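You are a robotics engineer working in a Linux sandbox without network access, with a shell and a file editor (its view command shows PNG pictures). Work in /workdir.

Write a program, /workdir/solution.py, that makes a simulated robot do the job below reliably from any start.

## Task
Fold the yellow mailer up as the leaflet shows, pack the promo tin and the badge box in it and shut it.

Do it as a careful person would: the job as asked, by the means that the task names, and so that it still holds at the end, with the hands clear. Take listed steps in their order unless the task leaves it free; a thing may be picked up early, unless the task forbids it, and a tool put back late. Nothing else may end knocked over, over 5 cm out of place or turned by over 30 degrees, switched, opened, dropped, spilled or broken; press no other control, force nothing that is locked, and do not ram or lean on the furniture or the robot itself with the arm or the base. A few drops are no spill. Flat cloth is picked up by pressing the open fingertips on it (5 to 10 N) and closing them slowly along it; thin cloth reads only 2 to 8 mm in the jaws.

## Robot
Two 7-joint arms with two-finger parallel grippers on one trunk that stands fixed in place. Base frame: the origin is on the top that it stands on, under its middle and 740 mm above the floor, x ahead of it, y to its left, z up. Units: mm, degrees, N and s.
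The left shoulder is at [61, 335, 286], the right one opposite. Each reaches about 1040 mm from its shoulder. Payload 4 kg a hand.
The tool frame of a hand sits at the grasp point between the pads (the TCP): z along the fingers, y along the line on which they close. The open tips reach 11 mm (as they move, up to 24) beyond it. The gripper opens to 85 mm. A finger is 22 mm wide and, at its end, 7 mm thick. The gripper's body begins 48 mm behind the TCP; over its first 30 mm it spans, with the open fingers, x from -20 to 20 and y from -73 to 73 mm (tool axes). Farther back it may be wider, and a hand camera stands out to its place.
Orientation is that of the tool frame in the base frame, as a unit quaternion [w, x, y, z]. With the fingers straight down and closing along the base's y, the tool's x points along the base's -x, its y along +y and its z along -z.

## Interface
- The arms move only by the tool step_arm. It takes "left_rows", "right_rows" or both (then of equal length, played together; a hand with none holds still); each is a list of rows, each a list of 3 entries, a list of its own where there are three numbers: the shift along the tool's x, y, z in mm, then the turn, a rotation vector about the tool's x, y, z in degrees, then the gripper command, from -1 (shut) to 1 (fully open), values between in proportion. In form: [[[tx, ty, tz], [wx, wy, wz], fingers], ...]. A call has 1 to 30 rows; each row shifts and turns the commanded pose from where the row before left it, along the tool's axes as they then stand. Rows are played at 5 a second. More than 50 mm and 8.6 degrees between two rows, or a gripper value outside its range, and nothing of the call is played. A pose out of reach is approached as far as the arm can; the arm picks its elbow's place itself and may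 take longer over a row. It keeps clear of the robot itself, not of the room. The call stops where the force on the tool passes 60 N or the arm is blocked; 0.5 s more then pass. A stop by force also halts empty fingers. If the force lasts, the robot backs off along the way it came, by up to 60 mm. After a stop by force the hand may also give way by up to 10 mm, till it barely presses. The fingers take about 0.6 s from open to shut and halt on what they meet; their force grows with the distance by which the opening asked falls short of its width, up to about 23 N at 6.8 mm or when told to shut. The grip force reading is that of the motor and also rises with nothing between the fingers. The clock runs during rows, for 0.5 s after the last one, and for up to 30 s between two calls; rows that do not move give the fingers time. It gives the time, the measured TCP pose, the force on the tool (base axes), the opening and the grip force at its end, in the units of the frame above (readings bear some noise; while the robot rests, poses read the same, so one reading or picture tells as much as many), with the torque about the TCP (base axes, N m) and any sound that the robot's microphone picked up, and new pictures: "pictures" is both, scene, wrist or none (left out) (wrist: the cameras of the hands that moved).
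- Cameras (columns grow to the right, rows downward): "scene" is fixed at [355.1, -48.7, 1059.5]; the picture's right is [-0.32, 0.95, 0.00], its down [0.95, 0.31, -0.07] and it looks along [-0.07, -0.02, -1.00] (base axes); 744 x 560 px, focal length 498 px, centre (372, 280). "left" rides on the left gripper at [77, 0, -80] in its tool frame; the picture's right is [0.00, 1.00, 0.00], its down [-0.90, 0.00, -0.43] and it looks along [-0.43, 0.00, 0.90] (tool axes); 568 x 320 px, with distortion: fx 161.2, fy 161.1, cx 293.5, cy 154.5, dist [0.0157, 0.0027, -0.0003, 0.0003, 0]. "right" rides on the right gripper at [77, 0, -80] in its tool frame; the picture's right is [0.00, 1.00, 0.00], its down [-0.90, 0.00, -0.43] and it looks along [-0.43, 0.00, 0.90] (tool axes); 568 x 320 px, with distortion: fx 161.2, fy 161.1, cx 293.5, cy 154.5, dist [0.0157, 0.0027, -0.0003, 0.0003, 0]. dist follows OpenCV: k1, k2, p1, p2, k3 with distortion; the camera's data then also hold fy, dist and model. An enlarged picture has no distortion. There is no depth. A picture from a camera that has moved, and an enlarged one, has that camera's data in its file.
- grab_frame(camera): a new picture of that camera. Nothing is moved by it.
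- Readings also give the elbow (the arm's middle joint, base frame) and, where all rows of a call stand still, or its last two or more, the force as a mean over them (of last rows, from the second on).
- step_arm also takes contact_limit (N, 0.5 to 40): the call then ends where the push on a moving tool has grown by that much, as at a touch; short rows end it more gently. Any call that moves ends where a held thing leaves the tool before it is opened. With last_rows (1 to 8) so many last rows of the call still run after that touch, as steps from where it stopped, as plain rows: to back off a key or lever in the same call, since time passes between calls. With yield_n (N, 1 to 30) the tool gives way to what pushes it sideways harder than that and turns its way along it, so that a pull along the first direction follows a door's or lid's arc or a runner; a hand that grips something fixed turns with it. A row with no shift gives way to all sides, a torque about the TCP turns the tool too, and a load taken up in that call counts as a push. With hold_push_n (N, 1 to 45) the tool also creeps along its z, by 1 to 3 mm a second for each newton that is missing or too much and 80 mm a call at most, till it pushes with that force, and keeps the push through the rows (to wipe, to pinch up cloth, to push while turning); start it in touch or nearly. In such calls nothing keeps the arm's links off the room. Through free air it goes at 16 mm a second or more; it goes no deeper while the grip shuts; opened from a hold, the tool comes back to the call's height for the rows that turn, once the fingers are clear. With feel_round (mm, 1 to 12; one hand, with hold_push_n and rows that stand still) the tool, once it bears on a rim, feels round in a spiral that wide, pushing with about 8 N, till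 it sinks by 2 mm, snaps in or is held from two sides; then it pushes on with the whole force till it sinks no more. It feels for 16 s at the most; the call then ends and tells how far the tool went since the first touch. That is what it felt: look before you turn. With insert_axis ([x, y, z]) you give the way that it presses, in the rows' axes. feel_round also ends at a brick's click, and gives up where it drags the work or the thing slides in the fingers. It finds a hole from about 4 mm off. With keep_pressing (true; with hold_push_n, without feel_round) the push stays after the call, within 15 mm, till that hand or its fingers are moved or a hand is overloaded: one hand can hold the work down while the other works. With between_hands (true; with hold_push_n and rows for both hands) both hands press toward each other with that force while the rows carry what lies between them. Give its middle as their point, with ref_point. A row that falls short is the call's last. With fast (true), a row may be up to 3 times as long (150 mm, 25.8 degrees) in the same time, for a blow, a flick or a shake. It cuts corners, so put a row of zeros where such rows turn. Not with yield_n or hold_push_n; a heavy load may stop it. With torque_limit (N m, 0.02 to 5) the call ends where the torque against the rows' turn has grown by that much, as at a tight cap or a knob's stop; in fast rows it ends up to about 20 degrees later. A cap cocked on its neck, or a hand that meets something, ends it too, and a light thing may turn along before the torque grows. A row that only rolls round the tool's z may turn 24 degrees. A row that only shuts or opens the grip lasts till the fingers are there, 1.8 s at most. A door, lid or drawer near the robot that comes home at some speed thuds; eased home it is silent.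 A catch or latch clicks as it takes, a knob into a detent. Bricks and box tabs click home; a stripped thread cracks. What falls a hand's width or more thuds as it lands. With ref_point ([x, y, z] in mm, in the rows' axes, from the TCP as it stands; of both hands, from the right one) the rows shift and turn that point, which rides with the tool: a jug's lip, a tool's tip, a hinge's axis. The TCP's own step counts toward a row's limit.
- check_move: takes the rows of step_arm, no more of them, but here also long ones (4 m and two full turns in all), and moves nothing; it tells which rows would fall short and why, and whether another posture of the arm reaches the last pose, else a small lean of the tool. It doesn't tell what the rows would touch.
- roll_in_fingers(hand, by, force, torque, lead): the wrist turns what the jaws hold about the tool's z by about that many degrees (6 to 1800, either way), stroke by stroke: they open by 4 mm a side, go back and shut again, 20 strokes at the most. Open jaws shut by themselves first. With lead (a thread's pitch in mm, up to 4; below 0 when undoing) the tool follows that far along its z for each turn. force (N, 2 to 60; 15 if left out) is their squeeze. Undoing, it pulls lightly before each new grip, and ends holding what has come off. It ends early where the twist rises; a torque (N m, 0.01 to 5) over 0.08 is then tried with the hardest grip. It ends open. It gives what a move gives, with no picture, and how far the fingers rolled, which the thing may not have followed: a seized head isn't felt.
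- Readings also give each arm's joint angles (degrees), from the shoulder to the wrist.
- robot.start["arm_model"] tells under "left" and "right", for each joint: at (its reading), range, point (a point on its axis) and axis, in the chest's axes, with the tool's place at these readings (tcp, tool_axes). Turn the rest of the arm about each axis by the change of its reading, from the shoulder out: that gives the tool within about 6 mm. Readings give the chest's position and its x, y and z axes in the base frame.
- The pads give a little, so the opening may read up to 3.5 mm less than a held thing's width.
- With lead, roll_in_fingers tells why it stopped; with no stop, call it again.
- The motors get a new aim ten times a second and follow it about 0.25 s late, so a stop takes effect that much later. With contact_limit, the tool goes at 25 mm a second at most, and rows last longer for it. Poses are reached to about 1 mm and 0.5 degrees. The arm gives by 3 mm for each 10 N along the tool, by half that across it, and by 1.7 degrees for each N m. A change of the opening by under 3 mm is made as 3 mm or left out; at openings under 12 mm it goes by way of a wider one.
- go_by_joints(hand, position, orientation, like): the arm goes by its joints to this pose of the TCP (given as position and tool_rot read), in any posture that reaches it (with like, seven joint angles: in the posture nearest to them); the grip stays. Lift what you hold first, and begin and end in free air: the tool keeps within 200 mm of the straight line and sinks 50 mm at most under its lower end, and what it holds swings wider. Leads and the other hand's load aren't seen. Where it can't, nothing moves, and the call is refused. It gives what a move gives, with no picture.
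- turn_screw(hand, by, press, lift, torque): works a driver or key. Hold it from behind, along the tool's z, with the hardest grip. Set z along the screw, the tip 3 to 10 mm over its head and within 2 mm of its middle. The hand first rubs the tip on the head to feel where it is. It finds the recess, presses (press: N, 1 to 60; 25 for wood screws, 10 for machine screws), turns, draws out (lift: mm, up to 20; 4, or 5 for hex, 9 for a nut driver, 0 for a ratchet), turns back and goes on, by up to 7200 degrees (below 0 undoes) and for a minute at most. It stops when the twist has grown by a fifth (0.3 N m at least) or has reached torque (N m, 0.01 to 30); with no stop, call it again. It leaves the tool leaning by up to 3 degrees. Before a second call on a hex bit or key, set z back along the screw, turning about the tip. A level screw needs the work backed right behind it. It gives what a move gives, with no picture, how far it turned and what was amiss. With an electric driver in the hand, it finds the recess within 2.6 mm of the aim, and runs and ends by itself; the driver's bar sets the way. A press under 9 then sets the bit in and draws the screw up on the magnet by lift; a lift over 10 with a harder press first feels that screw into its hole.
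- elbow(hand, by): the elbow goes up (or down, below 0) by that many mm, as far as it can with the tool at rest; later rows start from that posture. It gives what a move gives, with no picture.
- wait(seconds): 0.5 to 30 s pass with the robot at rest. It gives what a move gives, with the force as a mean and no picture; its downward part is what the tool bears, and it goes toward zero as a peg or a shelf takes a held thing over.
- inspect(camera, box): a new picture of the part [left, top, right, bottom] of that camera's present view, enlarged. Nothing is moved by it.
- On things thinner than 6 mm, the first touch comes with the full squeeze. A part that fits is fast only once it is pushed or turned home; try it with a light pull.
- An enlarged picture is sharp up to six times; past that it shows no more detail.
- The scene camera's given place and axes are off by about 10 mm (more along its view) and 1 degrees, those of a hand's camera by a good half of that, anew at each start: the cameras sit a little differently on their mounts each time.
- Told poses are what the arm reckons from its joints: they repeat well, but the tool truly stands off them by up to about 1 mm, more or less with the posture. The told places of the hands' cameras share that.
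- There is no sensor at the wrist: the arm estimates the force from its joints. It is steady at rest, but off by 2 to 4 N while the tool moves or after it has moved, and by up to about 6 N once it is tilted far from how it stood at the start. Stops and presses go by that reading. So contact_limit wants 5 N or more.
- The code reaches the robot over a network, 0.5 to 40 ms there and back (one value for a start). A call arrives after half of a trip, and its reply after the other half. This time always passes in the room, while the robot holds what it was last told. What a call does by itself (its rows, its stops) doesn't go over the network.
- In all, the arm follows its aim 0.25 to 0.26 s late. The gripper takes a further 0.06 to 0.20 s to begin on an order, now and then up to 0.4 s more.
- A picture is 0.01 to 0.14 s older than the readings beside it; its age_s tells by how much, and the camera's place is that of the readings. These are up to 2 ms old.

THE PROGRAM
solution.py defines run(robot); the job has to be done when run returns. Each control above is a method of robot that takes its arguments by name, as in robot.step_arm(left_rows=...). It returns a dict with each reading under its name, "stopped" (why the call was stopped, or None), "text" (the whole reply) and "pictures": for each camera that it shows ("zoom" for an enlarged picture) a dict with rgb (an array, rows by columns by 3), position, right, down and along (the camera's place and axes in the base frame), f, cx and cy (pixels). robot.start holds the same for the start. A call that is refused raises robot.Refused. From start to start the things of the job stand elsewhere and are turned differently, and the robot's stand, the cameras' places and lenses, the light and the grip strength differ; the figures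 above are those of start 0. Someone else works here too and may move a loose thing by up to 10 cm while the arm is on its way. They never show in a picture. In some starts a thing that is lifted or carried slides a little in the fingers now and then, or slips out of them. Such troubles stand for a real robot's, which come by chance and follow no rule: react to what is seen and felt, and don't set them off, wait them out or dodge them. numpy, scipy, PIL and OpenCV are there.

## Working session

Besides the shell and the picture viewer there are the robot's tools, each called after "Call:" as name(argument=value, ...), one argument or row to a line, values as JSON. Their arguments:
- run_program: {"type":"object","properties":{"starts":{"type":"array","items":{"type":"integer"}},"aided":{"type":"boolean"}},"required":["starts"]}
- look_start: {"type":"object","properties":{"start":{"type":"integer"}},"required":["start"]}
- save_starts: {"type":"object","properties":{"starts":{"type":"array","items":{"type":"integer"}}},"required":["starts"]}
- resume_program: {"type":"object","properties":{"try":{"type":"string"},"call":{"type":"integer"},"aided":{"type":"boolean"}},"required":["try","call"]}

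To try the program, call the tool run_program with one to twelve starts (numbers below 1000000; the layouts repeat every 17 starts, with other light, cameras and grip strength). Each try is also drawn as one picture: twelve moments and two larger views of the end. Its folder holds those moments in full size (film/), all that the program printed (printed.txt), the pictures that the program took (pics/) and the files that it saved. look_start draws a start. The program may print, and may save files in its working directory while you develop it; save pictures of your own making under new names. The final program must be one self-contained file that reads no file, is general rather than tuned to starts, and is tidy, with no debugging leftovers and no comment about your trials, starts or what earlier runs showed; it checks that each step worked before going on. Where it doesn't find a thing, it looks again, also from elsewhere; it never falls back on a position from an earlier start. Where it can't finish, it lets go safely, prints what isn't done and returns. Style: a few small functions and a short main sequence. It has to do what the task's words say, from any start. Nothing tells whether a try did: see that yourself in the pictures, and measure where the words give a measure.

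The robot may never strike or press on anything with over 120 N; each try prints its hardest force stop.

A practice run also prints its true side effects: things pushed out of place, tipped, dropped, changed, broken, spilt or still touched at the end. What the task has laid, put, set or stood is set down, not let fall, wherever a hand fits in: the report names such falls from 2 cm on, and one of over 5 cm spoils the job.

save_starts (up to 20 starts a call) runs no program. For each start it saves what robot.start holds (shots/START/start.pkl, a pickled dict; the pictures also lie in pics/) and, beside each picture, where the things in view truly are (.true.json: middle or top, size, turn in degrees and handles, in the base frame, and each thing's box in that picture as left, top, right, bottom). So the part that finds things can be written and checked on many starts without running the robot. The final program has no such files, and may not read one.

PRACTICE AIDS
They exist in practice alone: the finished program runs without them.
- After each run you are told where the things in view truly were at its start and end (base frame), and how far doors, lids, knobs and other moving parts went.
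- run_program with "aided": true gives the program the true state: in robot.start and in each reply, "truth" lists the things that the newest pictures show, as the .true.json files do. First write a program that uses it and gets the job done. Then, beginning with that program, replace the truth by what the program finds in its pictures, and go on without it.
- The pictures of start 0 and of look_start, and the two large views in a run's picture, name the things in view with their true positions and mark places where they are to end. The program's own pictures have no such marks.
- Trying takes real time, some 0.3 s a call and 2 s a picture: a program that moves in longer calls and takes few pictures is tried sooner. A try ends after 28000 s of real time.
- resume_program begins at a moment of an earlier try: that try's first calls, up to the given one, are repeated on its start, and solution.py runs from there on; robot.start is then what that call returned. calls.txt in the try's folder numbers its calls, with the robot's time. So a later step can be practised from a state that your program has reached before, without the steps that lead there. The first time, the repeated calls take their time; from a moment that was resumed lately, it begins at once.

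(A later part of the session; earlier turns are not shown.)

```bash
cd /workdir; ls runs/081_start122 | head; grep -n -i -E "stop|force" runs/081_start122/calls.txt | head -20 | cut -c1-250; echo; grep -n -i -E "stop|force" runs/081_start123/calls.txt | head -20 | cut -c1-250; head -5 runs/081_start123/calls.txt | cut -c1-250; cat replay.py | head -60
```

```text
calls.txt
film
film.png
pics
printed.txt
solution.py

1 8.8 s go_by_joints
2 16.0 s go_by_joints
3 19.7 s step_arm
4 19.7 s grab_frame
5 23.2 s step_arm
"""python3 replay.py RUN [last_call] : run the try's own solution.py offline on its saved pictures (ideal arms); saves beliefs"""
import sys,glob,json,os,cv2,numpy as np,pickle,copy
run=sys.argv[1]; last=int(sys.argv[2]) if len(sys.argv)>2 else 9999
D=f'/workdir/runs/{run}'
G={}; exec(open(D+'/solution.py').read().split('# ---- dev')[0],G)
calls=[int(l.split()[0]) for l in open(D+'/calls.txt') if 'grab_frame' in l]
P=sorted(p for p in glob.glob(D+'/pics/*.png') if not os.path.basename(p).startswith('000'))
class End(BaseException): pass
class Fake:
    class Refused(Exception): pass
    start={f'{n}_{k}':v for n,s in(('left',1),('right',-1)) for k,v in dict(position=[420,260*s,274],tool_rot=[0,0,1,0],wrist_force=[0,0,0],width=85,elbow=[0,0,600]).items()}
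    start.update({'left_joint angles':[0,20,0,0,0,0,0],'right_joint angles':[0,20,0,0,0,0,0]})
    k=-1
    def grab_frame(s,camera):
        s.k+=1
        if s.k>=len(P) or calls[s.k]>last: raise End
        assert camera in P[s.k],(camera,P[s.k])
        d=json.load(open(P[s.k][:-4]+'.json')); d['rgb']=cv2.imread(P[s.k])[...,::-1].copy(); return dict(pictures={camera:d})
R=Fake(); Hand=G['Hand']; B=[]; OUT=[]
def go(h,*w,step=30):
    t=h.track(w,step); st,wd=t[-1]; h.aim=h.told=st; h.width=wd; A=G['tool_axes'](st); f=sys._getframe(1).f_code.co_name
    if wd==0 and f in('drag','brace_walls') : wd=3
    if wd==0 and h.load or f=='pick' and wd==0: wd=48
    if f=='fold_wing' and wd==5: wd=9
    h.bot.readings.update({h.name+'_position':st[:3]-24*A[:,2],h.name+'_tool_rot':np.roll(G['Rotation'].from_matrix(A).as_quat(),1),h.name+'_width':wd})
def bear(h,d,f,give=.3,most=25): go(h,h.by(*(5*np.array(d,float)))); return True
Hand.go=go; Hand.bear=bear; Hand.home=lambda h:None
_init=G['Bot'].__init__
def init(b,r): _init(b,r); B.append(b)
G['Bot'].__init__=init
_view=Hand.view
def view(h):
    v=_view(h); bot=h.bot
    OUT.append(dict(call=calls[R.k],hand=h.name,view=(v.picture,h.mount.copy(),h.read('width'),bot.other(h).bulk()),before=[(t.pose.copy(),dict(t.shape),set(t.loose)) for t in (bot.mailer,*bot.items)],hands=[(x.side,x.mount.copy(),x.spot,x.aim,x.width) for x in bot.hands],edge=bot.table_end)); return v
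Hand.view=view
_fit=G['fit']
ab=lambda k:(''.join(w[0] for w in k.split()) if isinstance(k,str) else ('r' if k[1]>0 else 'l')+''.join(w[0] for w in k[0].split()))
def fit(t,v,*a):
    q=_fit(t,v,*a); OUT[-1]['after']=[(x.pose.copy(),dict(x.shape),set(x.loose)) for x in (B[0].mailer,*B[0].items)]
    if q>.2 or len(v)<3: print(f'#{calls[R.k]} {t.name} q{q:.2f}',t.pose.round(1),' '.join(f'{ab(k)}{t.shape[k]:.0f}' for k in sorted(t.loose,key=str)),('mounts',[m.round(2).tolist() for m in a[0]]) if a else '',flush=True)
    return q
G['fit']=fit
_lg=G['let_go']
def lg(b): print('LET GO',repr(sys.exc_info()[1])); _lg(b)
G['let_go']=lg
try: G['run'](R)
except End: pass
finally: pickle.dump(OUT,open(f'/tmp/replay_{run}.pkl','wb'))
print('edge',B[0].table_end)
```

```bash
cd /workdir && cat src/a_arms.py src/c_steps.py
```

```text
"""Fold the yellow mailer, pack the promo tin and the badge box in it, and shut it.

Places on the mailer are given in its own frame: the origin is under the middle of its floor, x points from the
lid to the front wall, z up. Each step is written for a hand on the +y side; the other hand mirrors it.
"""
import copy
import re
from contextlib import suppress

import cv2
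import numpy as np
from scipy.spatial.transform import Rotation

X, Y, Z = np.eye(3)
TIP = 24.0         # shut fingertips beyond the TCP
WRIST = 333.5      # wrist joint behind the shut fingertips
UPPER_ARM = 420.0
BASE = (0, 0, 0)   # the robot's own frame, as a pose


class Trouble(Exception):
    """A step could not be done."""


def sind(a):
    return np.sin(np.radians(a))


def cosd(a):
    return np.cos(np.radians(a))


def bearing(vector):
    return np.degrees(np.arctan2(vector[1], vector[0]))


def off_heading(heading, other, period=360):
    return (heading - other + period / 2) % period - period / 2


def turn(axis, degrees=1):
    return Rotation.from_rotvec(np.multiply(axis, degrees), degrees=True).as_matrix()


def frame(pose):
    """Axes and origin of a thing that stands at pose = (x, y, heading)."""
    return turn(Z, pose[2]), np.array([pose[0], pose[1], 0.0])


# ---------------------------------------------------------------- hands
# A hand's stance is (fingertip x, y, z, heading of its camera side, lean of the wrist toward x, toward y).

def tool_axes(stance):
    return turn([-stance[5], stance[4], 0]) @ turn(Z, stance[3]) @ np.diag([1.0, -1.0, -1.0])


def shank(lean):
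    """Direction from the fingertips to the wrist."""
    return turn([-lean[1], lean[0], 0]) @ Z


def finger_corner(width, finger):
    """End of one pad (finger = 1 or -1), or the point between the two (0), in the tool frame."""
    return np.array([0, finger * width / 2, TIP - 57.15 + np.sqrt(57.15 ** 2 - (width / 2 - 6) ** 2)])


class Hand:
    def __init__(self, bot, name, sign):
        self.bot, self.name, self.sign = bot, name, sign
        self.side = sign  # the side of the mailer's frame that this hand works on
        self.shoulder = np.array([61, 335 * sign, 286.0])
        self.width = 85 if self.read('width') > 80 else self.read('width') * (self.read('width') > 6)
        self.aim = self.told = self.measured()
        self.mount = np.zeros(6)  # how far its camera sits off the told place
        self.spot = None  # where it holds the mailer down
        self.load, self.trail = None, []  # the item that it carries, and its way since the grasp

    def read(self, key):
        return np.array(self.bot.readings[f'{self.name}_{key}'], float)

    def view(self):
        picture = self.bot.robot.grab_frame(camera=self.name)['pictures'][self.name]
        view = View(picture, self.mount, self.read('width'))
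        view.hide(self.bot.other(self).bulk())
        return view

    def bulk(self):
        """Rings of points round the gripper, from its fingertips to the wrist."""
        stance, gap = self.measured(), self.read('width') / 2
        sections = ((0, 0, 14, gap + 12), (50, 0, 24, gap + 36), (95, 25, 75, 75), (150, 25, 75, 65),
                    (WRIST, 0, 55, 55))
        rings = [[(ahead + x * cosd(a), y * sind(a), -back) for a in range(0, 360, 30)]
                 for back, ahead, x, y in sections]
        return stance[:3] + rings @ tool_axes(stance).T

    def unwrap(self, heading):
        """The same heading within the range of the wrist."""
        return off_heading(heading, -62 * self.sign) - 62 * self.sign

    def stance(self, tip, axes):
        up = -axes[:, 2]
        lean = up[:2] * np.degrees(np.arccos(np.clip(up[2], -1, 1))) / max(np.hypot(*up[:2]), 1e-9)
        ahead = turn([lean[1], -lean[0], 0]) @ axes[:, 0]
        return np.array([*tip, self.unwrap(bearing(ahead)), *lean])

    def measured(self):
        axes = Rotation.from_quat(np.roll(self.read('tool_rot'), -1)).as_matrix()
        return self.stance(self.read('position') + TIP * axes[:, 2], axes)

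    def reachable(self, stance):
        """The stance, leaning so that the arm neither stretches or folds too far nor throws its elbow back."""
        stance = stance.copy()
        for _ in range(150):
            gap = self.wrist(stance)
            stretched = np.linalg.norm(gap) > 705
            if not stretched and np.linalg.norm(gap) > 258 and np.linalg.norm(gap - UPPER_ARM * Z) > 360:
                break
            stance[4:] += (-0.5 if stretched else 0.5) * gap[:2] / np.hypot(*gap[:2])
        return stance

    def wrist(self, stance):
        """The wrist's place, from the shoulder."""
        return stance[:3] + WRIST * shank(stance[4:]) - self.shoulder

    def axes(self, on=None):
        """This hand's (perhaps mirrored) axes on the mailer, or the plain axes of the pose `on`."""
        if on is not None:
            return frame(on)
        axes, origin = frame(self.bot.mailer.pose)
        return axes * [1, self.side, 1], origin

    def at(self, x, y, z, yaw=0, lean=(0, 0), width=0, finger=0, rows=1, on=None):
        """A waypoint that puts the fingertips, or one pad's end, at (x, y, z)."""
        axes, origin = self.axes(on)
        ahead = axes @ [cosd(yaw), sind(yaw), 0]
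        heading = self.unwrap(bearing(ahead))
        stance = np.array([*(origin + axes @ [x, y, z]), heading, *(axes[:2, :2] @ lean)])
        stance[:3] += tool_axes(stance) @ (TIP * Z - finger_corner(width, finger * np.linalg.det(axes)))
        return stance, width, rows

    def by(self, dx=0, dy=0, dz=0, width=None, rows=1):
        """A waypoint that is shifted from the present aim."""
        shift = self.axes()[0] @ [dx, dy, dz]
        return self.aim + [*shift, 0, 0, 0], self.width if width is None else width, rows

    def up_to(self, z):
        return self.by(dz=max(0, z - self.aim[2]))

    def local(self, point):
        """A point of the base frame in this hand's axes on the mailer."""
        axes, origin = self.axes()
        return (point - origin) @ axes

    def aimed(self, finger):
        """Where a pad's end is told to be, on the mailer."""
        corner = finger_corner(self.width, finger * self.side) - TIP * Z
        return self.local(self.aim[:3] + tool_axes(self.aim) @ corner)

    def track(self, waypoints, step):
        """The (stance, width) of each row through the waypoints, at most `step` mm apart."""
        track, last = [], self.aim
        for stance, width, rows in waypoints:
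            while True:
                way = [self.reachable(between) for between in np.linspace(last, stance, rows + 1)]
                strides = np.linalg.norm(np.diff(way, axis=0).reshape(-1, 2, 3), axis=2) / [step, 6]
                if strides.max() < 1.001:
                    break
                rows = int(np.ceil(rows * strides.max() - 0.001))
            track += [(between, width) for between in way[1:]]
            last = stance
        return track

    def go(self, *waypoints, step=30):
        """Move through the waypoints, and go on from where the hand stands if a call ends early."""
        track, setbacks = self.track(waypoints, step), 0
        self.trail += [stance for stance, _ in track]
        while track:
            done = self.bot.play(self, track[:30])
            if done == len(track[:30]):
                track = track[done:]
            elif (setbacks := setbacks + 1) < 6:
                track = self.track([(*row, 1) for row in track[done:]], step)
            else:
                raise Trouble(f'the {self.name} hand does not get on')

    def rows(self, track):
        """The rows of step_arm that follow a list of (stance, width)."""
        rows = []
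        for stance, width in track:
            old, new = tool_axes(self.told), tool_axes(stance)
            shift = old.T @ (stance[:3] - TIP * new[:, 2] - self.told[:3] + TIP * old[:, 2])
            twist = Rotation.from_matrix(old.T @ new).as_rotvec(degrees=True)
            rows.append([shift.tolist(), twist.tolist(), min(1.0, width / 42.5 - 1)])
            self.aim = self.told = stance
            self.width = width
        return rows

    def bear(self, direction, force, give=0.3, most=25):
        """Feel along the direction till the push has grown by `force`; False if nothing is met within `most` mm."""
        direction, start, gone = np.array(direction, float), self.read('wrist_force'), 0
        while True:
            felt = self.axes()[0].T @ (self.read('wrist_force') - start)
            push = -felt @ direction
            if push > force - max(1, 0.08 * force):
                return True
            if gone >= most:
                return False
            advance = min(max((force - push) * give, 0.6), most - gone + 0.01)
            sideways = (felt + push * direction) * [0.3, 0.3, 0] * (push > 5)
            self.go(self.by(*(advance * direction + sideways), rows=2), step=4)
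            gone += advance

    def press(self, force):
        if not self.bear(-Z, force, most=25 + 0.5 * force):
            raise Trouble(f'the {self.name} hand found nothing to press on')

    def home(self):
        """Go to a posture from which the wrist can turn both ways."""
        stance = self.at(420, 260 * self.sign, 250, on=BASE)[0]
        orientation = np.roll(Rotation.from_matrix(tool_axes(stance)).as_quat(), 1)
        with suppress(self.bot.robot.Refused):
            self.bot.readings.update(self.bot.robot.go_by_joints(
                hand=self.name, position=(stance[:3] + TIP * Z).tolist(), orientation=orientation.tolist(),
                like=[0, 20, -20, 88, 8, 75, -20]))
            self.aim = self.told = self.measured()


class Bot:
    def __init__(self, robot):
        self.robot, self.readings = robot, dict(robot.start)
        self.hands = [Hand(self, 'left', 1), Hand(self, 'right', -1)]
        self.mailer, self.items = Mailer(), things_to_pack()
        self.table_end, self.first_sight = None, []
        self.clicks = self.retries = 0

    def other(self, hand):
        return self.hands[hand is self.hands[0]]

    def play(self, hand, track):
        """Play one call and return the number of rows that are done.

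        A stop resets both arms' commands to where they stand, so the other hand renews its press in the next call.
        """
        rows, other = {hand.name + '_rows': hand.rows(track)}, self.other(hand)
        if other.told is not other.aim:
            rows[other.name + '_rows'] = other.rows([(other.aim, other.width)] * len(track))
        try:
            reply = self.robot.step_arm(**rows)
        except self.robot.Refused as refusal:
            reply = dict(text='', stopped=str(refusal))
        self.readings.update(reply)
        self.clicks += reply['text'].count('click')
        short = re.search(r'out of reach.*?row (\d+)', reply['text'])
        if not reply['stopped'] and not short:
            return len(track)
        hand.aim = hand.told = hand.measured()
        if not reply['stopped']:
            with suppress(self.robot.Refused):
                self.readings.update(self.robot.elbow(hand=hand.name, by=-60 if hand.read('elbow')[2] > 350 else 80))
            return int(short[1]) - 1
        other.told = other.measured()
        if 'held thing left' in reply['stopped']:
            done = int(re.search(r'row (\d+)', reply['stopped'])[1]) - 1
            if track[done][1] > 0:  # the open fingers only brushed the card
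                return done
        raise Trouble(f'the {hand.name} hand was {reply["stopped"]}')


# ---------------------------------------------------------------- folding

def wall_point(end, angle, along, inward=0, y=0):
    """A point on the front (end = 1) or back (-1) wall's plane, and that wall's inward normal."""
    normal = np.array([-end * sind(angle), 0, cosd(angle)])
    return np.array([end * (59 + along * cosd(angle)), y, 1.5 + along * sind(angle)]) + inward * normal, normal


def under_edge(edge, normal, lean, radius, depth, lowest):
    """Fingertip place at which the finger's shank bears from outside on a panel's edge."""
    up = shank(lean)
    slant = -up @ normal
    tip = edge - normal * (radius / np.sqrt(1 - min(slant, 0) ** 2) + max(0, depth * slant)) - depth * up
    return tip + up * max(0, lowest - tip[2]) / up[2]


def catch_edge(hand, hinge, outward, reach, force, **pose):
    """Press a pad against the edge of a panel that lies flat. Returns the pad's aim as seen from the hinge."""
    place = hinge + reach * outward
    hand.go(*[hand.at(*place[:2], z, rows=rows, **pose) for z, rows in ((120, 1), (15, 1), (3, 3))])
    hand.bear(-Z, 4, most=5.5)
    hand.bear(-outward, force, give=0.45)
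    return hand.aimed(pose['finger']) - hinge


def fold_front_wall(hand):
    """Lift the wall's edge by friction, get a finger under it, and fold it well past upright."""
    hinge, pose = np.array([59, 25, 1.5]), dict(yaw=90, width=30, finger=1)
    arm = catch_edge(hand, hinge, X, 69, 18 + 1.5 * hand.bot.retries, lean=(8, 0), **pose)
    hand.go(*[hand.at(*(hinge + turn(-Y, a) @ arm), lean=(8, 0), **pose) for a in range(4, 49, 4)], step=5)
    hand.go(hand.by(dx=30, dz=10), hand.at(132, 25, 4, lean=(30, 0), **pose))

    def at(angle):
        return hand.at(*under_edge(*wall_point(1, angle, 62, y=25), (30, 0), 1.5, 15, 5), lean=(30, 0), **pose)
    hand.go(*map(at, [*range(5, 121, 5), 120]), step=8)
    hand.go(*map(at, range(115, 49, -10)), step=12)
    hand.go(hand.by(dx=20, dz=20))


def drag(hand, route):
    """Take the front wall and draw the mailer over the table through the poses of the route."""
    mailer = hand.bot.mailer

    def at(angle, width=0, rows=1):
        return hand.at(*wall_point(1, angle, 36, y=-35)[0], 90, (90 - angle, 0), width, rows=rows)
    hand.go(hand.at(120, -35, 130, 90, (28, 0), 40), hand.at(100, -35, 80, 90, (28, 0), 40), at(62, 40))
    hand.go(at(62, rows=5))
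    if hand.read('width') < 1:
        raise Trouble('the fingers missed the front wall')
    hand.go(at(70), at(80), at(90), step=5)
    way = []
    for mailer.pose in route:
        way.append(at(90))
    hand.go(*way, step=12)
    hand.go(*[hand.at(59 + 2.2 * k, -35, 37.5, 90, width=2.4 * k + 2) for k in range(1, 11)])
    hand.go(hand.by(width=40, rows=2), hand.by(dz=130, width=40))


def fold_back_wall(hand):
    """Lift the tuck flap where it overhangs the table; the stiff lid takes the back wall along."""
    hand.go(hand.at(-100, 220, 200), hand.at(-254, 120, 60, 0, (0, 60)), hand.at(-254, 110, -16, 0, (0, 65)))

    def at(angle):
        lean = (-35 * max(angle, 0) / 116, 65 - 25 * max(angle, 0) / 116)
        return hand.at(*under_edge(*wall_point(-1, angle, 195, y=77), lean, 11, 28, -99), 0, lean)
    hand.go(at(-2), step=10)
    hand.go(*map(at, [*range(4, 113, 4), 112]), step=15)
    hand.go(*map(at, range(105, 34, -10)), step=20)
    hand.go(hand.by(dy=100))


def fold_ear(hand, end):
    """Sweep the ear round from behind till it nearly lies on its wall; it springs back to a right angle."""
    def at(x, y, z, lean):
        return hand.at(end * x, y, z, 0, (10 * (end < 0), lean))
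    sweep = [(122, 128, 5, 20), (100, 128, 14, 20), (75, 128, 21, 18), (55, 122, 26, 14), (48, 108, 28, 10),
             (45, 90, 33, 8), (47, 72, 35, 5), (53, 57, 31, 5), (59, 51, 26, 5)]
    hand.go(at(122, 175, 80, 20), at(122, 170, 8, 20), at(*sweep[0]))
    hand.go(*[at(*point) for point in sweep[1:]], step=8)
    hand.go(at(*sweep[-3]), at(45, 100, 50, 8), at(45, 125, 100, 10), step=15)


def raise_side(hand):
    """Curl the inner wall up by friction, get a finger under it close to its crease, and fold the outer wall up."""
    def at(y, z, lean, width=44, x=0):
        return hand.at(x, y, z, 0, (0, lean), width, -1)

    def arc(angle):
        return at(93 + 90 * cosd(angle), 1.5 + 90 * sind(angle), np.interp(angle, [45, 114], [45, 20]))
    retries = hand.bot.retries
    hinge = np.array([0 if retries % 2 else -31, 160, 1.5])  # at a tab, or else between the two
    arm = catch_edge(hand, hinge, Y, 74, 8 + 1.5 * retries, lean=(0, 8), width=30, finger=-1)
    hand.go(*[at(*(hinge + turn(X, a) @ arm)[1:], max(8, a / 2 - 7), 30, hinge[0]) for a in range(4, 65, 4)], step=5)
    hand.go(hand.by(dy=35, dz=15), at(250, 40, 35), at(238, 8, 37))
    hand.go(at(200, 7.5, 42), at(189, 11, 45), *map(arc, range(10, 115, 4)), step=8)
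    hand.go(*map(arc, range(102, 51, -10)), step=20)
    hand.go(hand.by(dy=50, dz=55))


def brace_walls(helper, hand):
    """Stand the front and back walls up and leave `hand` holding both, a fingertip on each of its ears."""
    def grip(x, z, width, rows=1):
        return helper.at(x, 50, z, 90, (0, 12), width, rows=rows)
    helper.go(grip(80, 170, 64), grip(80, 33, 64))
    helper.go(*[grip(59 + 21 * k, 33, 8 + 56 * k) for k in np.linspace(1, 0, 9)], grip(59, 31, 0, 4), step=6)
    if helper.read('width') < 1:
        raise Trouble('the fingers missed the front wall')
    start = hand.bot.mailer.shape['back wall']

    def at(angle, sink, y=96):
        return hand.at(*(wall_point(-1, angle, 52.6, 44, y)[0] - sink * Z), 90, (5, 10), 18, -1)
    hand.spot = None
    hand.go(hand.up_to(130))
    hand.go(at(start, -55), at(start, -20), at(start, -6))
    height = hand.aim[2]
    hand.press(12)
    sink = height - hand.aim[2] - 6
    # The finger draws the ear inward on the way, or the ear would come down on the side wall.
    hand.go(*[at(a, np.interp(a, [start, 60, 90], [sink, 4, 1.5]), np.interp(a, [start, 72], [96, 88]))
              for a in np.linspace(start + 3, 88, 17)], step=4)
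    hand.go(hand.at(-2.5, 88, 48, 90, (5, 10), 18, rows=4), step=3)
    hand.press(12)
    hand.spot = 'ears'
    helper.go(helper.by(width=24, rows=4), helper.by(dz=140, width=24))
    park(helper)
    height = hand.measured()[2]  # give a little: walls that lean in would be in the way of the side wall's top
    for _ in range(16):
        if hand.measured()[2] < height + 2:
            hand.go(hand.by(dz=1, rows=2))


def crease_top(hand):
    """Stand the outer wall up and break the crease along its top."""
    def at(y, z, lean):
        return hand.at(8, y, z, 0, (3, lean))
    hand.go(at(215, 170, 28), at(200, 58, 28), at(165, 58, 28))
    hand.go(at(137, 77, 20), at(112, 85, 12), at(89, 82, 5), at(82, 79, 0), at(79, 74, 0), at(77, 69, 0), step=6)
    hand.go(at(76, 63, 0), at(76, 59, 0), at(76, 75, 0), step=6)
    hand.go(at(90, 90, 5), at(130, 95, 15), at(180, 90, 20), step=12)


def roll_side(hand, bent_over):
    """Roll the inner wall in with one finger and pinch it to the outer wall."""
    def at(y, z, width, lean, rows=2):
        return hand.at(8, y, z, 0, (3, lean), width, 1, rows)
    way = [(178, 82, 70, 20), (150, 88, 70, 20), (120, 98, 70, 16), (90, 100, 72, 14), (62, 93, 74, 14),
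           (48, 81, 76, 15), (43, 69, 76, 15), (41, 60, 62, 14), (41, 48, 57, 8), (45, 36, 52, 3)]
    if bent_over:  # the finger would pass over it, so the other finger stands the outer wall up
        way = [(130, 125, 85, 45), (115, 97, 85, 45), (42, 97, 85, 45), (46, 92, 73, 45), (51, 87, 63, 45),
               (49, 74, 55, 30), (48, 58, 50, 14), (48, 46, 49, 6), (49, 35, 47, 3)]
    way += [(51, 25, 46, 0), (59, 18, 38, 0), (66, 16, 30, 0), (74, 16, 21, 0), (80, 16, 15, 0), (85, 16, 10, 0)]
    hand.go(at(*way[0], 4), step=12)
    hand.go(*[at(*point) for point in way[1:]], step=6)
    hand.go(hand.at(8, 89.7, 16, 0, (3, 0), rows=6))
    if hand.read('width') > 13:
        hand.go(at(45, 36, 85, 0, 5), at(45, 70, 85, 15), at(60, 110, 85, 15), step=8)
        raise Trouble('the inner wall did not roll in')


def seat_tabs(hand, braced):
    """Draw the pinched wall's tabs down into the slots, then press on its top till both have clicked."""
    bot, clicks = hand.bot, hand.bot.clicks + 2
    hand.bear(-Z, 32, most=19)
    if bot.clicks < clicks:
        if braced:  # the ear of a wall that leans out is in the way
            bot.other(hand).press(8)
        hand.bear(-Z, 46 - hand.read('wrist_force')[2], most=6)
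    hand.go((hand.measured(), 0, 3))
    hand.go(hand.at(8, 89.7, 14, 0, (3, 0), 18, rows=4), *[hand.at(8, 99, z, 0, (3, 0), 50, -1, 4) for z in (25, 95)])
    for x in (6, 31, -31):
        hand.go(hand.up_to(85), hand.at(x, 89, 90, 0, (3, 0), rows=4), hand.at(x, 89, 72, 0, (3, 0), rows=2))
        hand.press(35)
        hand.spot = 'wall top'
        if bot.clicks >= clicks:
            return
    raise Trouble('the tabs did not click into their slots')


# ---------------------------------------------------------------- packing

STEEPEST = 24  # leaning more than this toward its camera, a hand does not fit into the tray


def grasp_height(lean):
    return 1 + 11 * sind(lean)


def holding(hand, pose, height, lean, width=0, roll=0, rows=1):
    """The waypoint for a grasp of an item at that pose and height, rolled about its length."""
    axes, origin = frame(pose)
    axes = axes @ turn(X, roll * hand.side)
    tip = origin + height * Z + grasp_height(lean) * axes[:, 2]
    return hand.stance(tip, axes @ tool_axes([0, 0, 0, 0, lean, 0])), width, rows


def choose_grasp(hand, item):
    """The heading, and the lean along the item, that keep the wrist off the shoulder and the camera off the tray."""
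    def cost(grasp):
        heading, lean = grasp
        stance = holding(hand, (*item.pose[:2], heading), 0, lean)[0]
        wrist, (x, y, _) = hand.wrist(stance), hand.local(stance[:3] + tool_axes(stance) @ [77, 0, -104])
        cramped = max(0, abs(np.linalg.norm(wrist) - 480) - 218)
        in_the_way = abs(x) < 110 and abs(y) < 130 + 40 * (x < 0)
        twist = abs(off_heading(heading, bearing(wrist)))
        return lean + twist / 10 + 4 * cramped + 100 * (lean > STEEPEST) + 300 * in_the_way
    return min(((item.pose[2] + flip, lean) for flip in (0, 180) for lean in range(12, 41, 4)), key=cost)


def slide_tray(hand, shift):
    """Draw the tray sideways with a finger that reaches into it, above the items."""
    def at(y, z=40):
        return hand.at(-12 + (z - 40) / 4, y * np.sign(shift), z, 0, (12, 0))
    other = hand.bot.other(hand)
    other.go(other.by(dy=max(0, -shift)))
    hand.go(at(40, 150), at(40))
    hand.go(at(76 + abs(shift)), step=10)
    hand.bot.mailer.pose[:2] += shift * hand.axes()[0][:2, 1]
    hand.go(at(40), at(40, 150))
    park(hand)
    park(other)
    look(hand)


def make_room(hand, item):
    """If the item lies too close to the tray for the open hand, draw the tray away from it."""
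    if hand.local(frame(item.pose)[1])[1] < 180:
        park(hand)
        look_at(hand, item)
        x, y, _ = hand.local(frame(item.pose)[1])
        if y < 90 * (abs(x) < 60):
            raise Trouble(f'the {hand.name} hand cannot get at the {item.name}')
        if y < 180:
            slide_tray(hand, y - 205)


def pick(hand, item):
    """Come down on the item, looking at it on the way, and lift it. Returns the hand's lean."""
    def at(height, width=80, rows=1):
        item.pose[2] = heading + off_heading(item.pose[2], heading, 180)
        return holding(hand, item.pose, height, lean, width, rows=rows)
    for _ in range(6):
        make_room(hand, item)
        heading, lean = choose_grasp(hand, item)
        hand.go(hand.up_to(110), at(170), at(100))
        if look_at(hand, item) < 15:
            hand.go(at(35))
            if look_at(hand, item) < 5:
                break
    else:
        raise Trouble(f'the {item.name} does not stay put')
    hand.go(at(25), at(0, rows=3), at(0, item.size[1] + 12, 3), at(0, 0, 4))
    if abs(hand.read('width') - item.size[1]) > 5:
        raise Trouble(f'the fingers missed the {item.name}')
    hand.load, hand.trail = item, [at(1)[0]]
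    hand.go(at(18, 0), step=9)
    return lean


def open_and_rise(hand):
    hand.load = None
    hand.go(hand.by(width=80, rows=4), hand.by(dz=110, width=80))


def turn_outward(hand, lean):
    """Set the item down again with its length turned away from the shoulder, so that it can be taken more upright."""
    item, start = hand.load, hand.load.pose
    change = np.clip(off_heading(bearing(start - hand.shoulder), start[2]), -50, 50) * Z
    hand.go(*[holding(hand, start + k * change, 18, lean) for k in (0.33, 0.67, 1)])
    hand.go(holding(hand, start + change, 1, lean), step=6)
    item.pose = start + change
    open_and_rise(hand)


def on_mailer(hand, x, y, yaw=0):
    return hand.at(x, y, 0, yaw)[0][[0, 1, 3]]


def carry(hand, lean):
    """Bring the item low over the table to the side of the tray; the camera swings round clear of the lid."""
    start = np.array([*hand.load.pose[:2], hand.unwrap(hand.load.pose[2])])
    beside, near = on_mailer(hand, 45, 255, -90), on_mailer(hand, 25, 190)
    hand.go(*[holding(hand, start + (beside - start) * np.minimum(1, [2 * k, 2 * k, k]), 25, lean)
              for k in np.linspace(0, 1, 11)[1:]],
            *[holding(hand, beside + (near - beside) * k, 25 + 8 * k, lean, roll=18 * k)
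              for k in np.linspace(0, 1, 6)[1:]], step=20)


def grasp_offset(hand, lean):
    """How far the carried item's middle is ahead of the grasp. It has to lie level in the fingers still."""
    item, stance, view = copy.deepcopy(hand.load), hand.measured(), hand.view()
    axes = tool_axes(stance) @ tool_axes([0, 0, 0, 0, lean, 0]).T
    view.eye, view.axes = (view.eye - stance[:3]) @ axes + grasp_height(lean) * Z, axes.T @ view.axes
    item.pose, item.loose = np.zeros(3), set(item.shape)
    if fit(item, [view]) < 0.5 or abs(item.pose[0]) > 15 or max(map(abs, item.shape.values())) > 7:
        raise Trouble(f'the {item.name} has shifted in the fingers')
    return item.pose[0]


def put_in(hand, lean, ahead):
    """Set the item down by the side wall, inner edge first: upright, the open hand would not fit there."""
    def at(y, height, width=0, roll=18, rows=1, x=-3.5):
        return holding(hand, on_mailer(hand, x - ahead, y), height, lean, width, roll, rows)
    item, half = hand.load, hand.load.size[1] / 2
    y, low, wide = 69 - half, 3.5 + half * sind(18), 2 * half + 12
    hand.go(at(160, 82, x=0), at(y - 5, 82, x=0), at(y - 4, 70), at(y, 30), at(y, low, rows=4), step=20)
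    hand.go(at(y, low, wide, rows=5))
    hand.load, item.pose = None, on_mailer(hand, -3.5, y)
    hand.go(at(y - 23, 82, wide, rows=6), at(30, 130, wide, 0, x=30))


def put_back(hand):
    """Take the item back along its way and set it down, or note where it has slipped out."""
    item, hand.load = hand.load, None
    if hand.read('width') > item.size[1] - 8:
        reached = np.linalg.norm(hand.trail - hand.aim, axis=1).argmin()
        hand.go(*[(stance, 0, 1) for stance in hand.trail[reached::-1]])
        open_and_rise(hand)
    else:
        item.pose = hand.aim[[0, 1, 3]]
        hand.go((hand.aim + [*(shank(hand.aim[4:]) * max(0, 110 - hand.aim[2])), 0, 0, 0], 0, 1))


# ---------------------------------------------------------------- shutting

def fold_tuck(hand):
    """Grip the tuck flap from the side and roll it forward over its crease."""
    def at(angle, y=50, width=0, rows=1):
        return hand.at(-59 + 42 * sind(angle), y, 179.5 + 42 * cosd(angle), angle - 90, (0, 90), width, rows=rows)
    start = max(0, hand.bot.mailer.shape['tuck flap'])
    hand.go(hand.at(0, 240, 220, -90, width=30), at(start, 170, 30), at(start, 50, 30), at(start, rows=5))
    hand.go(*map(at, [*np.arange(start + 5, 116, 5), *range(110, 59, -5)]))
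    hand.go(at(60, width=24, rows=4), at(60, 160, 24))


def fold_wing(hand):
    """Sweep the wing round from behind, then pinch it onto the lid; it springs back to a right angle."""
    def at(x, y, width=0, rows=1):
        return hand.at(x, y, 122, -90, (0, 80), width, -1, rows)
    hand.go(at(-20, 200), at(-88, 185), at(-88, 120))
    hand.go(*[at(*point) for point in (
        (-62, 118), (-45, 115), (-30, 107), (-21, 95), (-18, 78), (-22, 63), (-31, 52))], step=8)
    hand.go(at(-20, 75), at(-20, 120))
    pinch = [at(*point, 2) for point in ((-24, 115, 50), (-24, 85, 48), (-27, 68, 40), (-34, 55, 32), (-44, 47, 20),
                                         (-50, 44, 12), (-56, 44, 5))]
    hand.go(*pinch, pinch[-1], step=8)
    pinched = hand.read('width')
    hand.go(*pinch[-3::-1], at(-24, 170, 50), step=15)
    if not 5 < pinched < 14:
        raise Trouble('the wing did not fold onto the lid')


def lower_lid(hand):
    """Straddle the lid's ridge: one finger brings the lid down, the other guides the tuck behind the front wall."""
    def on_panel(hinge, angle, along, off=1.5):
        return hinge + [along * sind(angle) - off * cosd(angle), along * cosd(angle) + off * sind(angle)]

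    def at(point, width=85, lean=0, rows=1):
        return hand.at(point[0], 0, point[1], 90, (lean, 0), width, -1, rows)

    def straddle(lid, tuck, down, width):
        """The front pad `down` mm from the ridge on the flap, the back one on the lid."""
        front = on_panel(on_panel(hinge, lid, 115, 0), lid + tuck, down)
        slant = np.degrees(np.arcsin((front - on_panel(hinge, lid, 0)) @ [cosd(lid), -sind(lid)] / width))
        return at(on_panel(front, lid + slant, -width, 0), width, lid + slant - 90, 2)
    hinge = np.array([-59, 64.5])
    hand.go(hand.at(40, 220, 260, 90, width=85), at((-74, 260)), at((-74, 165)))
    hand.go(*[at(on_panel(hinge, a, 100 - a / 6), 85, -max(0, a - 15) * 0.75) for a in range(0, 49, 4)], step=10)
    if np.linalg.norm(hand.read('wrist_force')) > 25:
        raise Trouble('the lid is caught')
    hand.go(*[straddle(*pose) for pose in (
        (48, 35, 45, 66), (48, 50, 45, 66), (48, 65, 45, 66), (48, 80, 45, 66), (48, 95, 45, 66), (49, 106, 45, 61),
        (50, 116, 45, 56), (55, 117, 45, 56), (60, 117, 44, 56), (64, 116, 42, 56), (68, 113, 35, 56),
        (73, 108, 26, 56))], step=5)
    hand.go(*[at(on_panel(hinge, a, along), 75, 0, 2) for a, along in ((76, 65), (82, 80), (87, 85), (90, 85))], step=5)
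    hand.press(6)
    hand.go(hand.by(dz=10), step=2)
    hand.go(hand.up_to(150))
```

```bash
cd /workdir && cat src/d_job.py && sed -n 1,110p runs/081_start122/calls.txt | tr '\n' ';' | sed 's/step_arm/s/g; s/ s / /g' | cut -c1-2500
```

```text
# ---------------------------------------------------------------- the job

def insist(bot, act, check, tries=5):
    """Act till the check is passed; after trouble both hands draw back first."""
    reason = 'it did not take'
    for bot.retries in range(tries):
        try:
            act()
        except Trouble as trouble:
            reason = trouble
            let_go(bot)
        if check():
            return
    raise Trouble(reason)


def fold(hand, spot, motion, creases, least):
    """Work a motion while the other hand holds at `spot`, till the first of the creases stays at `least` degrees."""
    def act():
        expected.update({crease: hand.bot.mailer.shape[crease] for crease in creases})
        hold(hand.bot.other(hand), spot)
        motion(hand)
        park(hand)
        expected.update(creases)

    def check():
        look(hand, expected)
        return hand.bot.mailer.shape[next(iter(creases))] >= least
    expected = {}
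    insist(hand.bot, act, check)


def survey(bot):
    """Find the things and the table's edge, and learn from the blank how the cameras truly sit."""
    views = []
    for hand in bot.hands:
        hand.home()
    for z in (240, 310):
        for hand in bot.hands:
            views += overview(hand, z)
            park(hand)
        if find_anywhere(bot.mailer, views) > 0.15 and fit(bot.mailer, views, [hand.mount for hand in bot.hands]) > 0.6:
            break
        for hand in bot.hands:
            hand.mount[:] = 0
    else:
        raise Trouble('the mailer is nowhere to be seen')
    bot.first_sight = [(view, copy.deepcopy(bot.mailer)) for view in views]
    bot.table_end = table_edge(views[1::3])
    for hand, item in zip(bot.hands, bot.items):
        if find_anywhere(item, views) < 0.4:
            look_round(hand, item)


def fold_front_and_back(bot):
    """Fold the front wall, turn the blank by it till the lid hangs over the table's edge, and fold the back wall."""
    mailer, sense = bot.mailer, 1 if bot.mailer.pose[2] > 0 else -1
    other, hand = bot.hands[::sense]
    x_end = min(325, bot.table_end - 88)

    def turn_blank():
        release(other)
        other.go(other.at(330, 330 * other.sign, 250, -150 * other.sign, on=BASE))
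        look(hand)
        drag(hand, plan_turn(mailer.pose, sense, x_end, bot.items))
        face_robot(True)
        for each in (hand, other):
            park(each)

    def face_robot(turned):
        for each in bot.hands:
            each.side = -each.sign if turned else each.sign

    def is_turned():
        look(hand)
        face_robot(abs(off_heading(mailer.pose[2], 180)) < 12 and abs(mailer.pose[0] - x_end) < 30)
        return hand.side != hand.sign
    fold(hand, 'blank', fold_front_wall, {'front wall': 55}, 38)
    insist(bot, turn_blank, is_turned)
    fit(mailer, [each.view() for each in bot.hands], [each.mount for each in bot.hands], bot.first_sight)
    fold(bot.hands[1], 'front corner', fold_back_wall, {'back wall': 47}, 32)


def fold_ears(bot):
    for hand, spot in zip(bot.hands[::-1], ('front corner', 'between ears')):
        for end, ear in ((-1, 'back ear'), (1, 'front ear')):
            fold(hand, spot, lambda hand: fold_ear(hand, end), {(ear, hand.side): 85}, 60)


def raise_sides(bot):
    for hand, spot in zip(bot.hands, ('between ears', 'floor')):
        fold(hand, spot, raise_side, {('outer wall', hand.side): 48, ('inner wall', hand.side): 20}, 28)


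def check_braced(hand):
    mailer, last = hand.bot.mailer, hand.bot.mailer.pose.copy()
    if look(hand, {'back wall': 88, 'front wall': 88, 'lid': -1}) < 7:
        mailer.pose = last  # it is measured better with the walls down
    if min(mailer.shape['back wall'], mailer.shape['front wall']) < 75:
        raise Trouble('the front and back walls do not stand up')


def lock_side(hand, first):
    """Roll one side wall in. For the first, the other hand keeps the front and back walls upright."""
    bot, mailer, other = hand.bot, hand.bot.mailer, hand.bot.other(hand)
    outer, top, inner, *ears = [(panel, hand.side) for panel in
                                ('outer wall', 'wall top', 'inner wall', 'front ear', 'back ear')]
    walls = [outer, top, inner] + ['front wall', 'back wall'] * first
    expected = {wall: mailer.shape[wall] for wall in walls}

    def act():
        hold(other, 'floor' if first else 'wall top')
        bent_over = mailer.shape[inner] > 45
        if mailer.shape[outer] < 32 and not bent_over:
            raise_side(hand)
        if first:
            brace_walls(hand, other)
            check_braced(hand)
        if not bent_over:
            crease_top(hand)
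        expected.update({top: 40, inner: 62})  # as they spring back if the tabs miss
        roll_side(hand, bent_over)
        seat_tabs(hand, first)
        expected.update(dict.fromkeys(walls, 90))
        release(other)
        release(hand)

    def is_locked():
        look(hand, expected)
        return min(expected[inner], mailer.shape[inner], mailer.shape[outer]) > 72
    insist(bot, act, is_locked)
    mailer.fix(walls + ears)


def lock_sides(bot):
    lock_side(bot.hands[1], True)
    lock_side(bot.hands[0], False)


def lies_in_tray(item, mailer, views):
    axes, origin = frame(mailer.pose)
    item.shape, item.loose = dict(height=3.0, pitch=0.0), set()
    guess = search(item, views, *(mailer.pose[:2, None] + np.arange(-70, 71, 5)), range(0, 180, 10))
    return any(best_fit(item, [view], [guess]) > 0.45
               and (abs((item.faces()[0] - origin) @ axes)[:, :2] < [61, 88]).all() for view in views)


def pack(bot, item):
    mailer, place = bot.mailer, frame(bot.mailer.pose)[1]

    def act():
        hand = bot.hands[int(item.pose[1] < mailer.pose[1])]
        lean = pick(hand, item)
        for _ in range(3):
            if lean > STEEPEST:
                turn_outward(hand, lean)
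                lean = pick(hand, item)
        carry(hand, lean)
        look(bot.other(hand))
        if lean > STEEPEST or not hand.load:
            raise Trouble(f'the {item.name} cannot be brought to the tray')
        put_in(hand, lean, grasp_offset(hand, lean))
        park(hand)

    def is_packed():
        hand = bot.hands[int(item.pose[1] < mailer.pose[1])]
        look(hand)
        hand.go(hand.at(20, 30, 130))
        views = [each.view() for each in bot.hands]
        park(hand)
        return lies_in_tray(copy.deepcopy(item), mailer, [*views, hand.view()])

    def aside():
        return bot.hands[0].local(place)[1]
    insist(bot, act, is_packed, tries=12)
    if abs(aside()) > 40:
        insist(bot, lambda: slide_tray(bot.hands[0], aside()), lambda: abs(aside()) < 40)


def fold_flaps(bot):
    left, right = bot.hands
    fold(right, 'between items', fold_tuck, {'tuck flap': 57}, 35)
    for hand in (right, left):
        fold(hand, 'between items', fold_wing, {('wing', hand.side): 92}, 70)


def shut(bot):
    left, right = bot.hands

    def act():
        hold(left, 'rim')
        lower_lid(right)
        park(right)
        release(left)

    def is_shut():
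        right.go(right.at(60, 220, 70, 180, (0, 30)))
        look(right, {'lid': 90, 'tuck flap': 89})
        park(right)
        return bot.mailer.shape['lid'] > 82 and bot.mailer.shape['tuck flap'] > 70
    insist(bot, act, is_shut)


def run(robot):
    bot = Bot(robot)
    tin, box = bot.items
    steps = [('find the things', survey),
             ('fold the front and back walls', fold_front_and_back),
             ('fold the ears', fold_ears),
             ('raise the side walls', raise_sides),
             ('roll the side walls in', lock_sides),
             ('pack the promo tin', lambda bot: pack(bot, tin)),
             ('pack the badge box', lambda bot: pack(bot, box)),
             ('fold the tuck flap and the wings', fold_flaps),
             ('shut the lid', shut)]
    for done, (_, step) in enumerate(steps):
        try:
            step(bot)
        except Trouble as trouble:
            let_go(bot)
            print(f'Stopped: {trouble}. Not done: ' + '; '.join(name for name, _ in steps[done:]) + '.')
            return
    print('The mailer is folded, packed and shut.')
1 8.6 go_by_joints;2 15.3 go_by_joints;3 18.9 s;4 18.9 grab_frame;5 22.4 s;6 22.5 grab_frame;7 26.4 s;8 26.5 grab_frame;9 30.4 s;10 34.2 s;11 34.2 grab_frame;12 37.8 s;13 37.8 grab_frame;14 41.8 s;15 41.8 grab_frame;16 45.8 s;17 69.0 s;18 71.2 s;19 72.5 s;20 73.4 s;21 74.4 s;22 75.3 s;23 75.3 grab_frame;24 79.9 s;25 80.9 s;26 81.8 s;27 82.7 s;28 83.7 s;29 84.8 s;30 85.8 s;31 86.7 s;32 87.6 s;33 88.6 s;34 89.7 s;35 91.0 s;36 93.2 s;37 96.9 s;38 99.4 s;39 105.9 s;40 106.7 s;41 107.6 s;42 107.7 grab_frame;43 114.3 s;44 116.5 s;45 117.8 s;46 118.7 s;47 119.7 s;48 120.6 s;49 120.6 grab_frame;50 125.2 s;51 126.1 s;52 127.1 s;53 128.0 s;54 128.9 s;55 130.1 s;56 131.0 s;57 132.0 s;58 132.9 s;59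 133.8 s;60 136.8 s;61 138.5 s;62 144.2 s;63 146.2 s;64 146.9 s;65 151.2 s;66 151.2 grab_frame;67 153.8 s;68 160.4 s;69 161.2 s;70 166.9 s;71 167.0 grab_frame;72 171.2 s;73 173.1 s;74 174.8 s;75 181.4 s;76 184.1 s;77 187.2 s;78 189.3 s;79 193.3 s;80 195.2 s;81 195.2 grab_frame;82 195.3 grab_frame;83 195.4 grab_frame;84 199.1 s;85 200.2 s;86 201.2 s;87 201.2 grab_frame;88 205.0 s;89 206.7 s;90 213.3 s;91 217.0 s;92 218.3 s;93 221.7 s;94 221.7 grab_frame;95 224.6 s;96 229.7 s;97 232.1 s;98 234.0 s;99 234.0 grab_frame;100 237.5 s;101 242.7 s;102 245.0 s;103 247.0 s;104 247.0 grab_frame;105 249.5 s;106 251.4 s;107 254.8 s;108 255.9 s;109 256.8 s;110 257.8 s;
```

```bash
cd /workdir && (timeout 280 python3 replay.py 081_start122 > /tmp/r122.txt 2>&1 &  timeout 280 python3 replay.py 081_start123 > /tmp/r123.txt 2>&1; wait); cut -c1-150 /tmp/r122.txt | head -70; for s in 122 123 126; do echo $s $(grep grab_frame runs/081_start$s/calls.txt | awk '{printf "%s(%d) ",$1,$2}'); done
```

```text
#15 mailer q0.45 [228.6 -76.8  13.4]  
#15 mailer q0.95 [228.8 -77.   13.7]  ('mounts', [[6.96, -2.18, 4.67, 0.36, 1.02, 0.32], [4.83, -1.31, -5.64, -0.23, -0.18, -0.77]])
#15 promo tin q0.96 [150.5 239.6 133.4]  
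#15 badge box q0.92 [ 206.5 -372.6   44.4]  
#15 badge box q0.32 [ 2.207e+02  4.743e+02 -1.000e-01]  
#23 mailer q1.00 [228.4 -77.3  13.7]  
#42 mailer q0.99 [223.  -78.6  13.1] fw0 
#49 mailer q0.99 [223.1 -78.5  13.1] fw-0 
#66 mailer q0.95 [222.9 -81.   12.8] fw57 
#71 mailer q0.91 [221.3 -77.7  12.9] fw56 
#81 mailer q0.97 [328.8 -18.2 180.6] fw56 
#83 mailer q0.95 [329.2 -19.3 180.4] fw57 ('mounts', [[5.56, -2.54, 5.42, 0.35, 1.24, 0.37], [6.01, 0.48, -5.05, 0.04, -0.36, -0.75]])
#87 mailer q0.98 [329.2 -18.9 180.5] fw57 
#94 mailer q0.96 [330.8 -17.4 182. ] bw47 fw57 
#99 mailer q0.91 [328.9 -20.1 182.5] rbe85 bw38 fw58 
#104 mailer q0.97 [331.9 -18.6 182.2] rbe86 rfe87 bw40 fw46 
#111 mailer q0.97 [331.1 -18.  182.2] rbe83 rfe89 bw40 fw47 
#116 mailer q0.96 [331.1 -18.1 182.1] lbe86 rbe84 rfe95 bw39 fw47 
#121 mailer q0.98 [330.6 -18.2 182.1] lbe86 rbe85 lfe86 rfe96 bw39 fw50 
#137 mailer q0.96 [331.5 -18.3 182.3] lbe87 rbe85 lfe87 rfe97 liw24 low47 bw39 fw51 
#144 mailer q0.99 [331.  -17.5 182.4] lbe84 rbe85 lfe87 rfe99 liw24 low47 bw39 fw49 
#162 mailer q0.86 [330.8 -18.5 182.2] lbe81 rbe85 lfe87 rfe100 liw24 riw26 low47 row53 bw40 fw50 
#193 mailer q0.89 [329.3 -17.9 182.1] lbe82 rbe86 lfe85 rfe100 liw24 riw32 low52 row48 bw89 fw90 l1 
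LET GO Trouble('the tabs did not click into their slots')
#225 mailer q0.94 [327.3 -19.4 181.8] lbe83 rbe86 lfe83 rfe98 liw19 riw62 low51 row86 rwt40 bw88 fw90 l2 
Traceback (most recent call last):
  File "/workdir/replay.py", line 46, in <module>
    try: G['run'](R)
         ~~~~~~~~^^^
  File "<string>", line 1295, in run
  File "<string>", line 1213, in lock_sides
  File "<string>", line 1208, in lock_side
  File "<string>", line 1085, in insist
  File "<string>", line 1189, in act
  File "<string>", line 559, in hold
  File "<string>", line 646, in look
  File "/workdir/replay.py", line 33, in view
    v=_view(h); bot=h.bot
  File "<string>", line 82, in view
  File "/workdir/replay.py", line 17, in grab_frame
    assert camera in P[s.k],(camera,P[s.k])
           ^^^^^^^^^^^^^^^^
AssertionError: ('right', '/workdir/runs/081_start122/pics/268_left.png')
122 4(18) 6(22) 8(26) 11(34) 13(37) 15(41) 23(75) 42(107) 49(120) 66(151) 71(167) 81(195) 82(195) 83(195) 87(201) 94(221) 99(234) 104(247) 111(257) 116(270) 121(282) 137(311) 144(322) 162(352) 193(417) 225(479) 230(486) 253(533) 255(539) 257(540) 262(553) 263(553) 268(564) 270(566) 271(566) 273(569) 275(576) 277(577) 279(580) 281(581) 286(595) 287(595) 292(606) 294(608) 295(608) 297(610) 305(621) 312(647) 319(671) 327(684) 334(709) 343(725) 364(785)
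123 4(19) 6(23) 8(27) 11(34) 13(38) 15(42) 23(74) 40(103) 47(115) 63(143) 71(157) 87(185) 91(200) 101(227) 102(227) 103(227) 108(234) 115(254) 120(267) 125(280) 132(291) 137(303) 142(315) 159(344) 167(355) 186(386) 217(449) 241(503) 246(510) 273(559) 276(569) 278(570) 285(583) 287(584) 292(598) 293(598) 298(608) 300(610) 301(610) 303(613) 305(620) 307(621) 312(634) 313(634) 318(644) 320(646) 321(646) 323(649) 330(658) 337(683) 344(707) 353(721) 360(745) 368(760) 390(820)
126 4(19) 6(22) 8(26) 11(34) 13(38) 15(42) 21(73) 37(103) 42(119) 52(149) 53(149) 54(149) 58(155) 65(176) 70(188) 75(201) 82(212) 87(224) 92(237) 111(268) 118(279) 137(310) 170(376) 194(431) 199(437) 227(488) 229(495) 231(496) 235(507) 236(507) 241(518) 243(520) 244(520) 246(522) 248(529) 250(530) 255(542) 256(542) 261(553) 263(555) 264(555) 266(558) 274(568) 281(593) 288(618) 297(631) 304(656) 312(671) 334(732)
```

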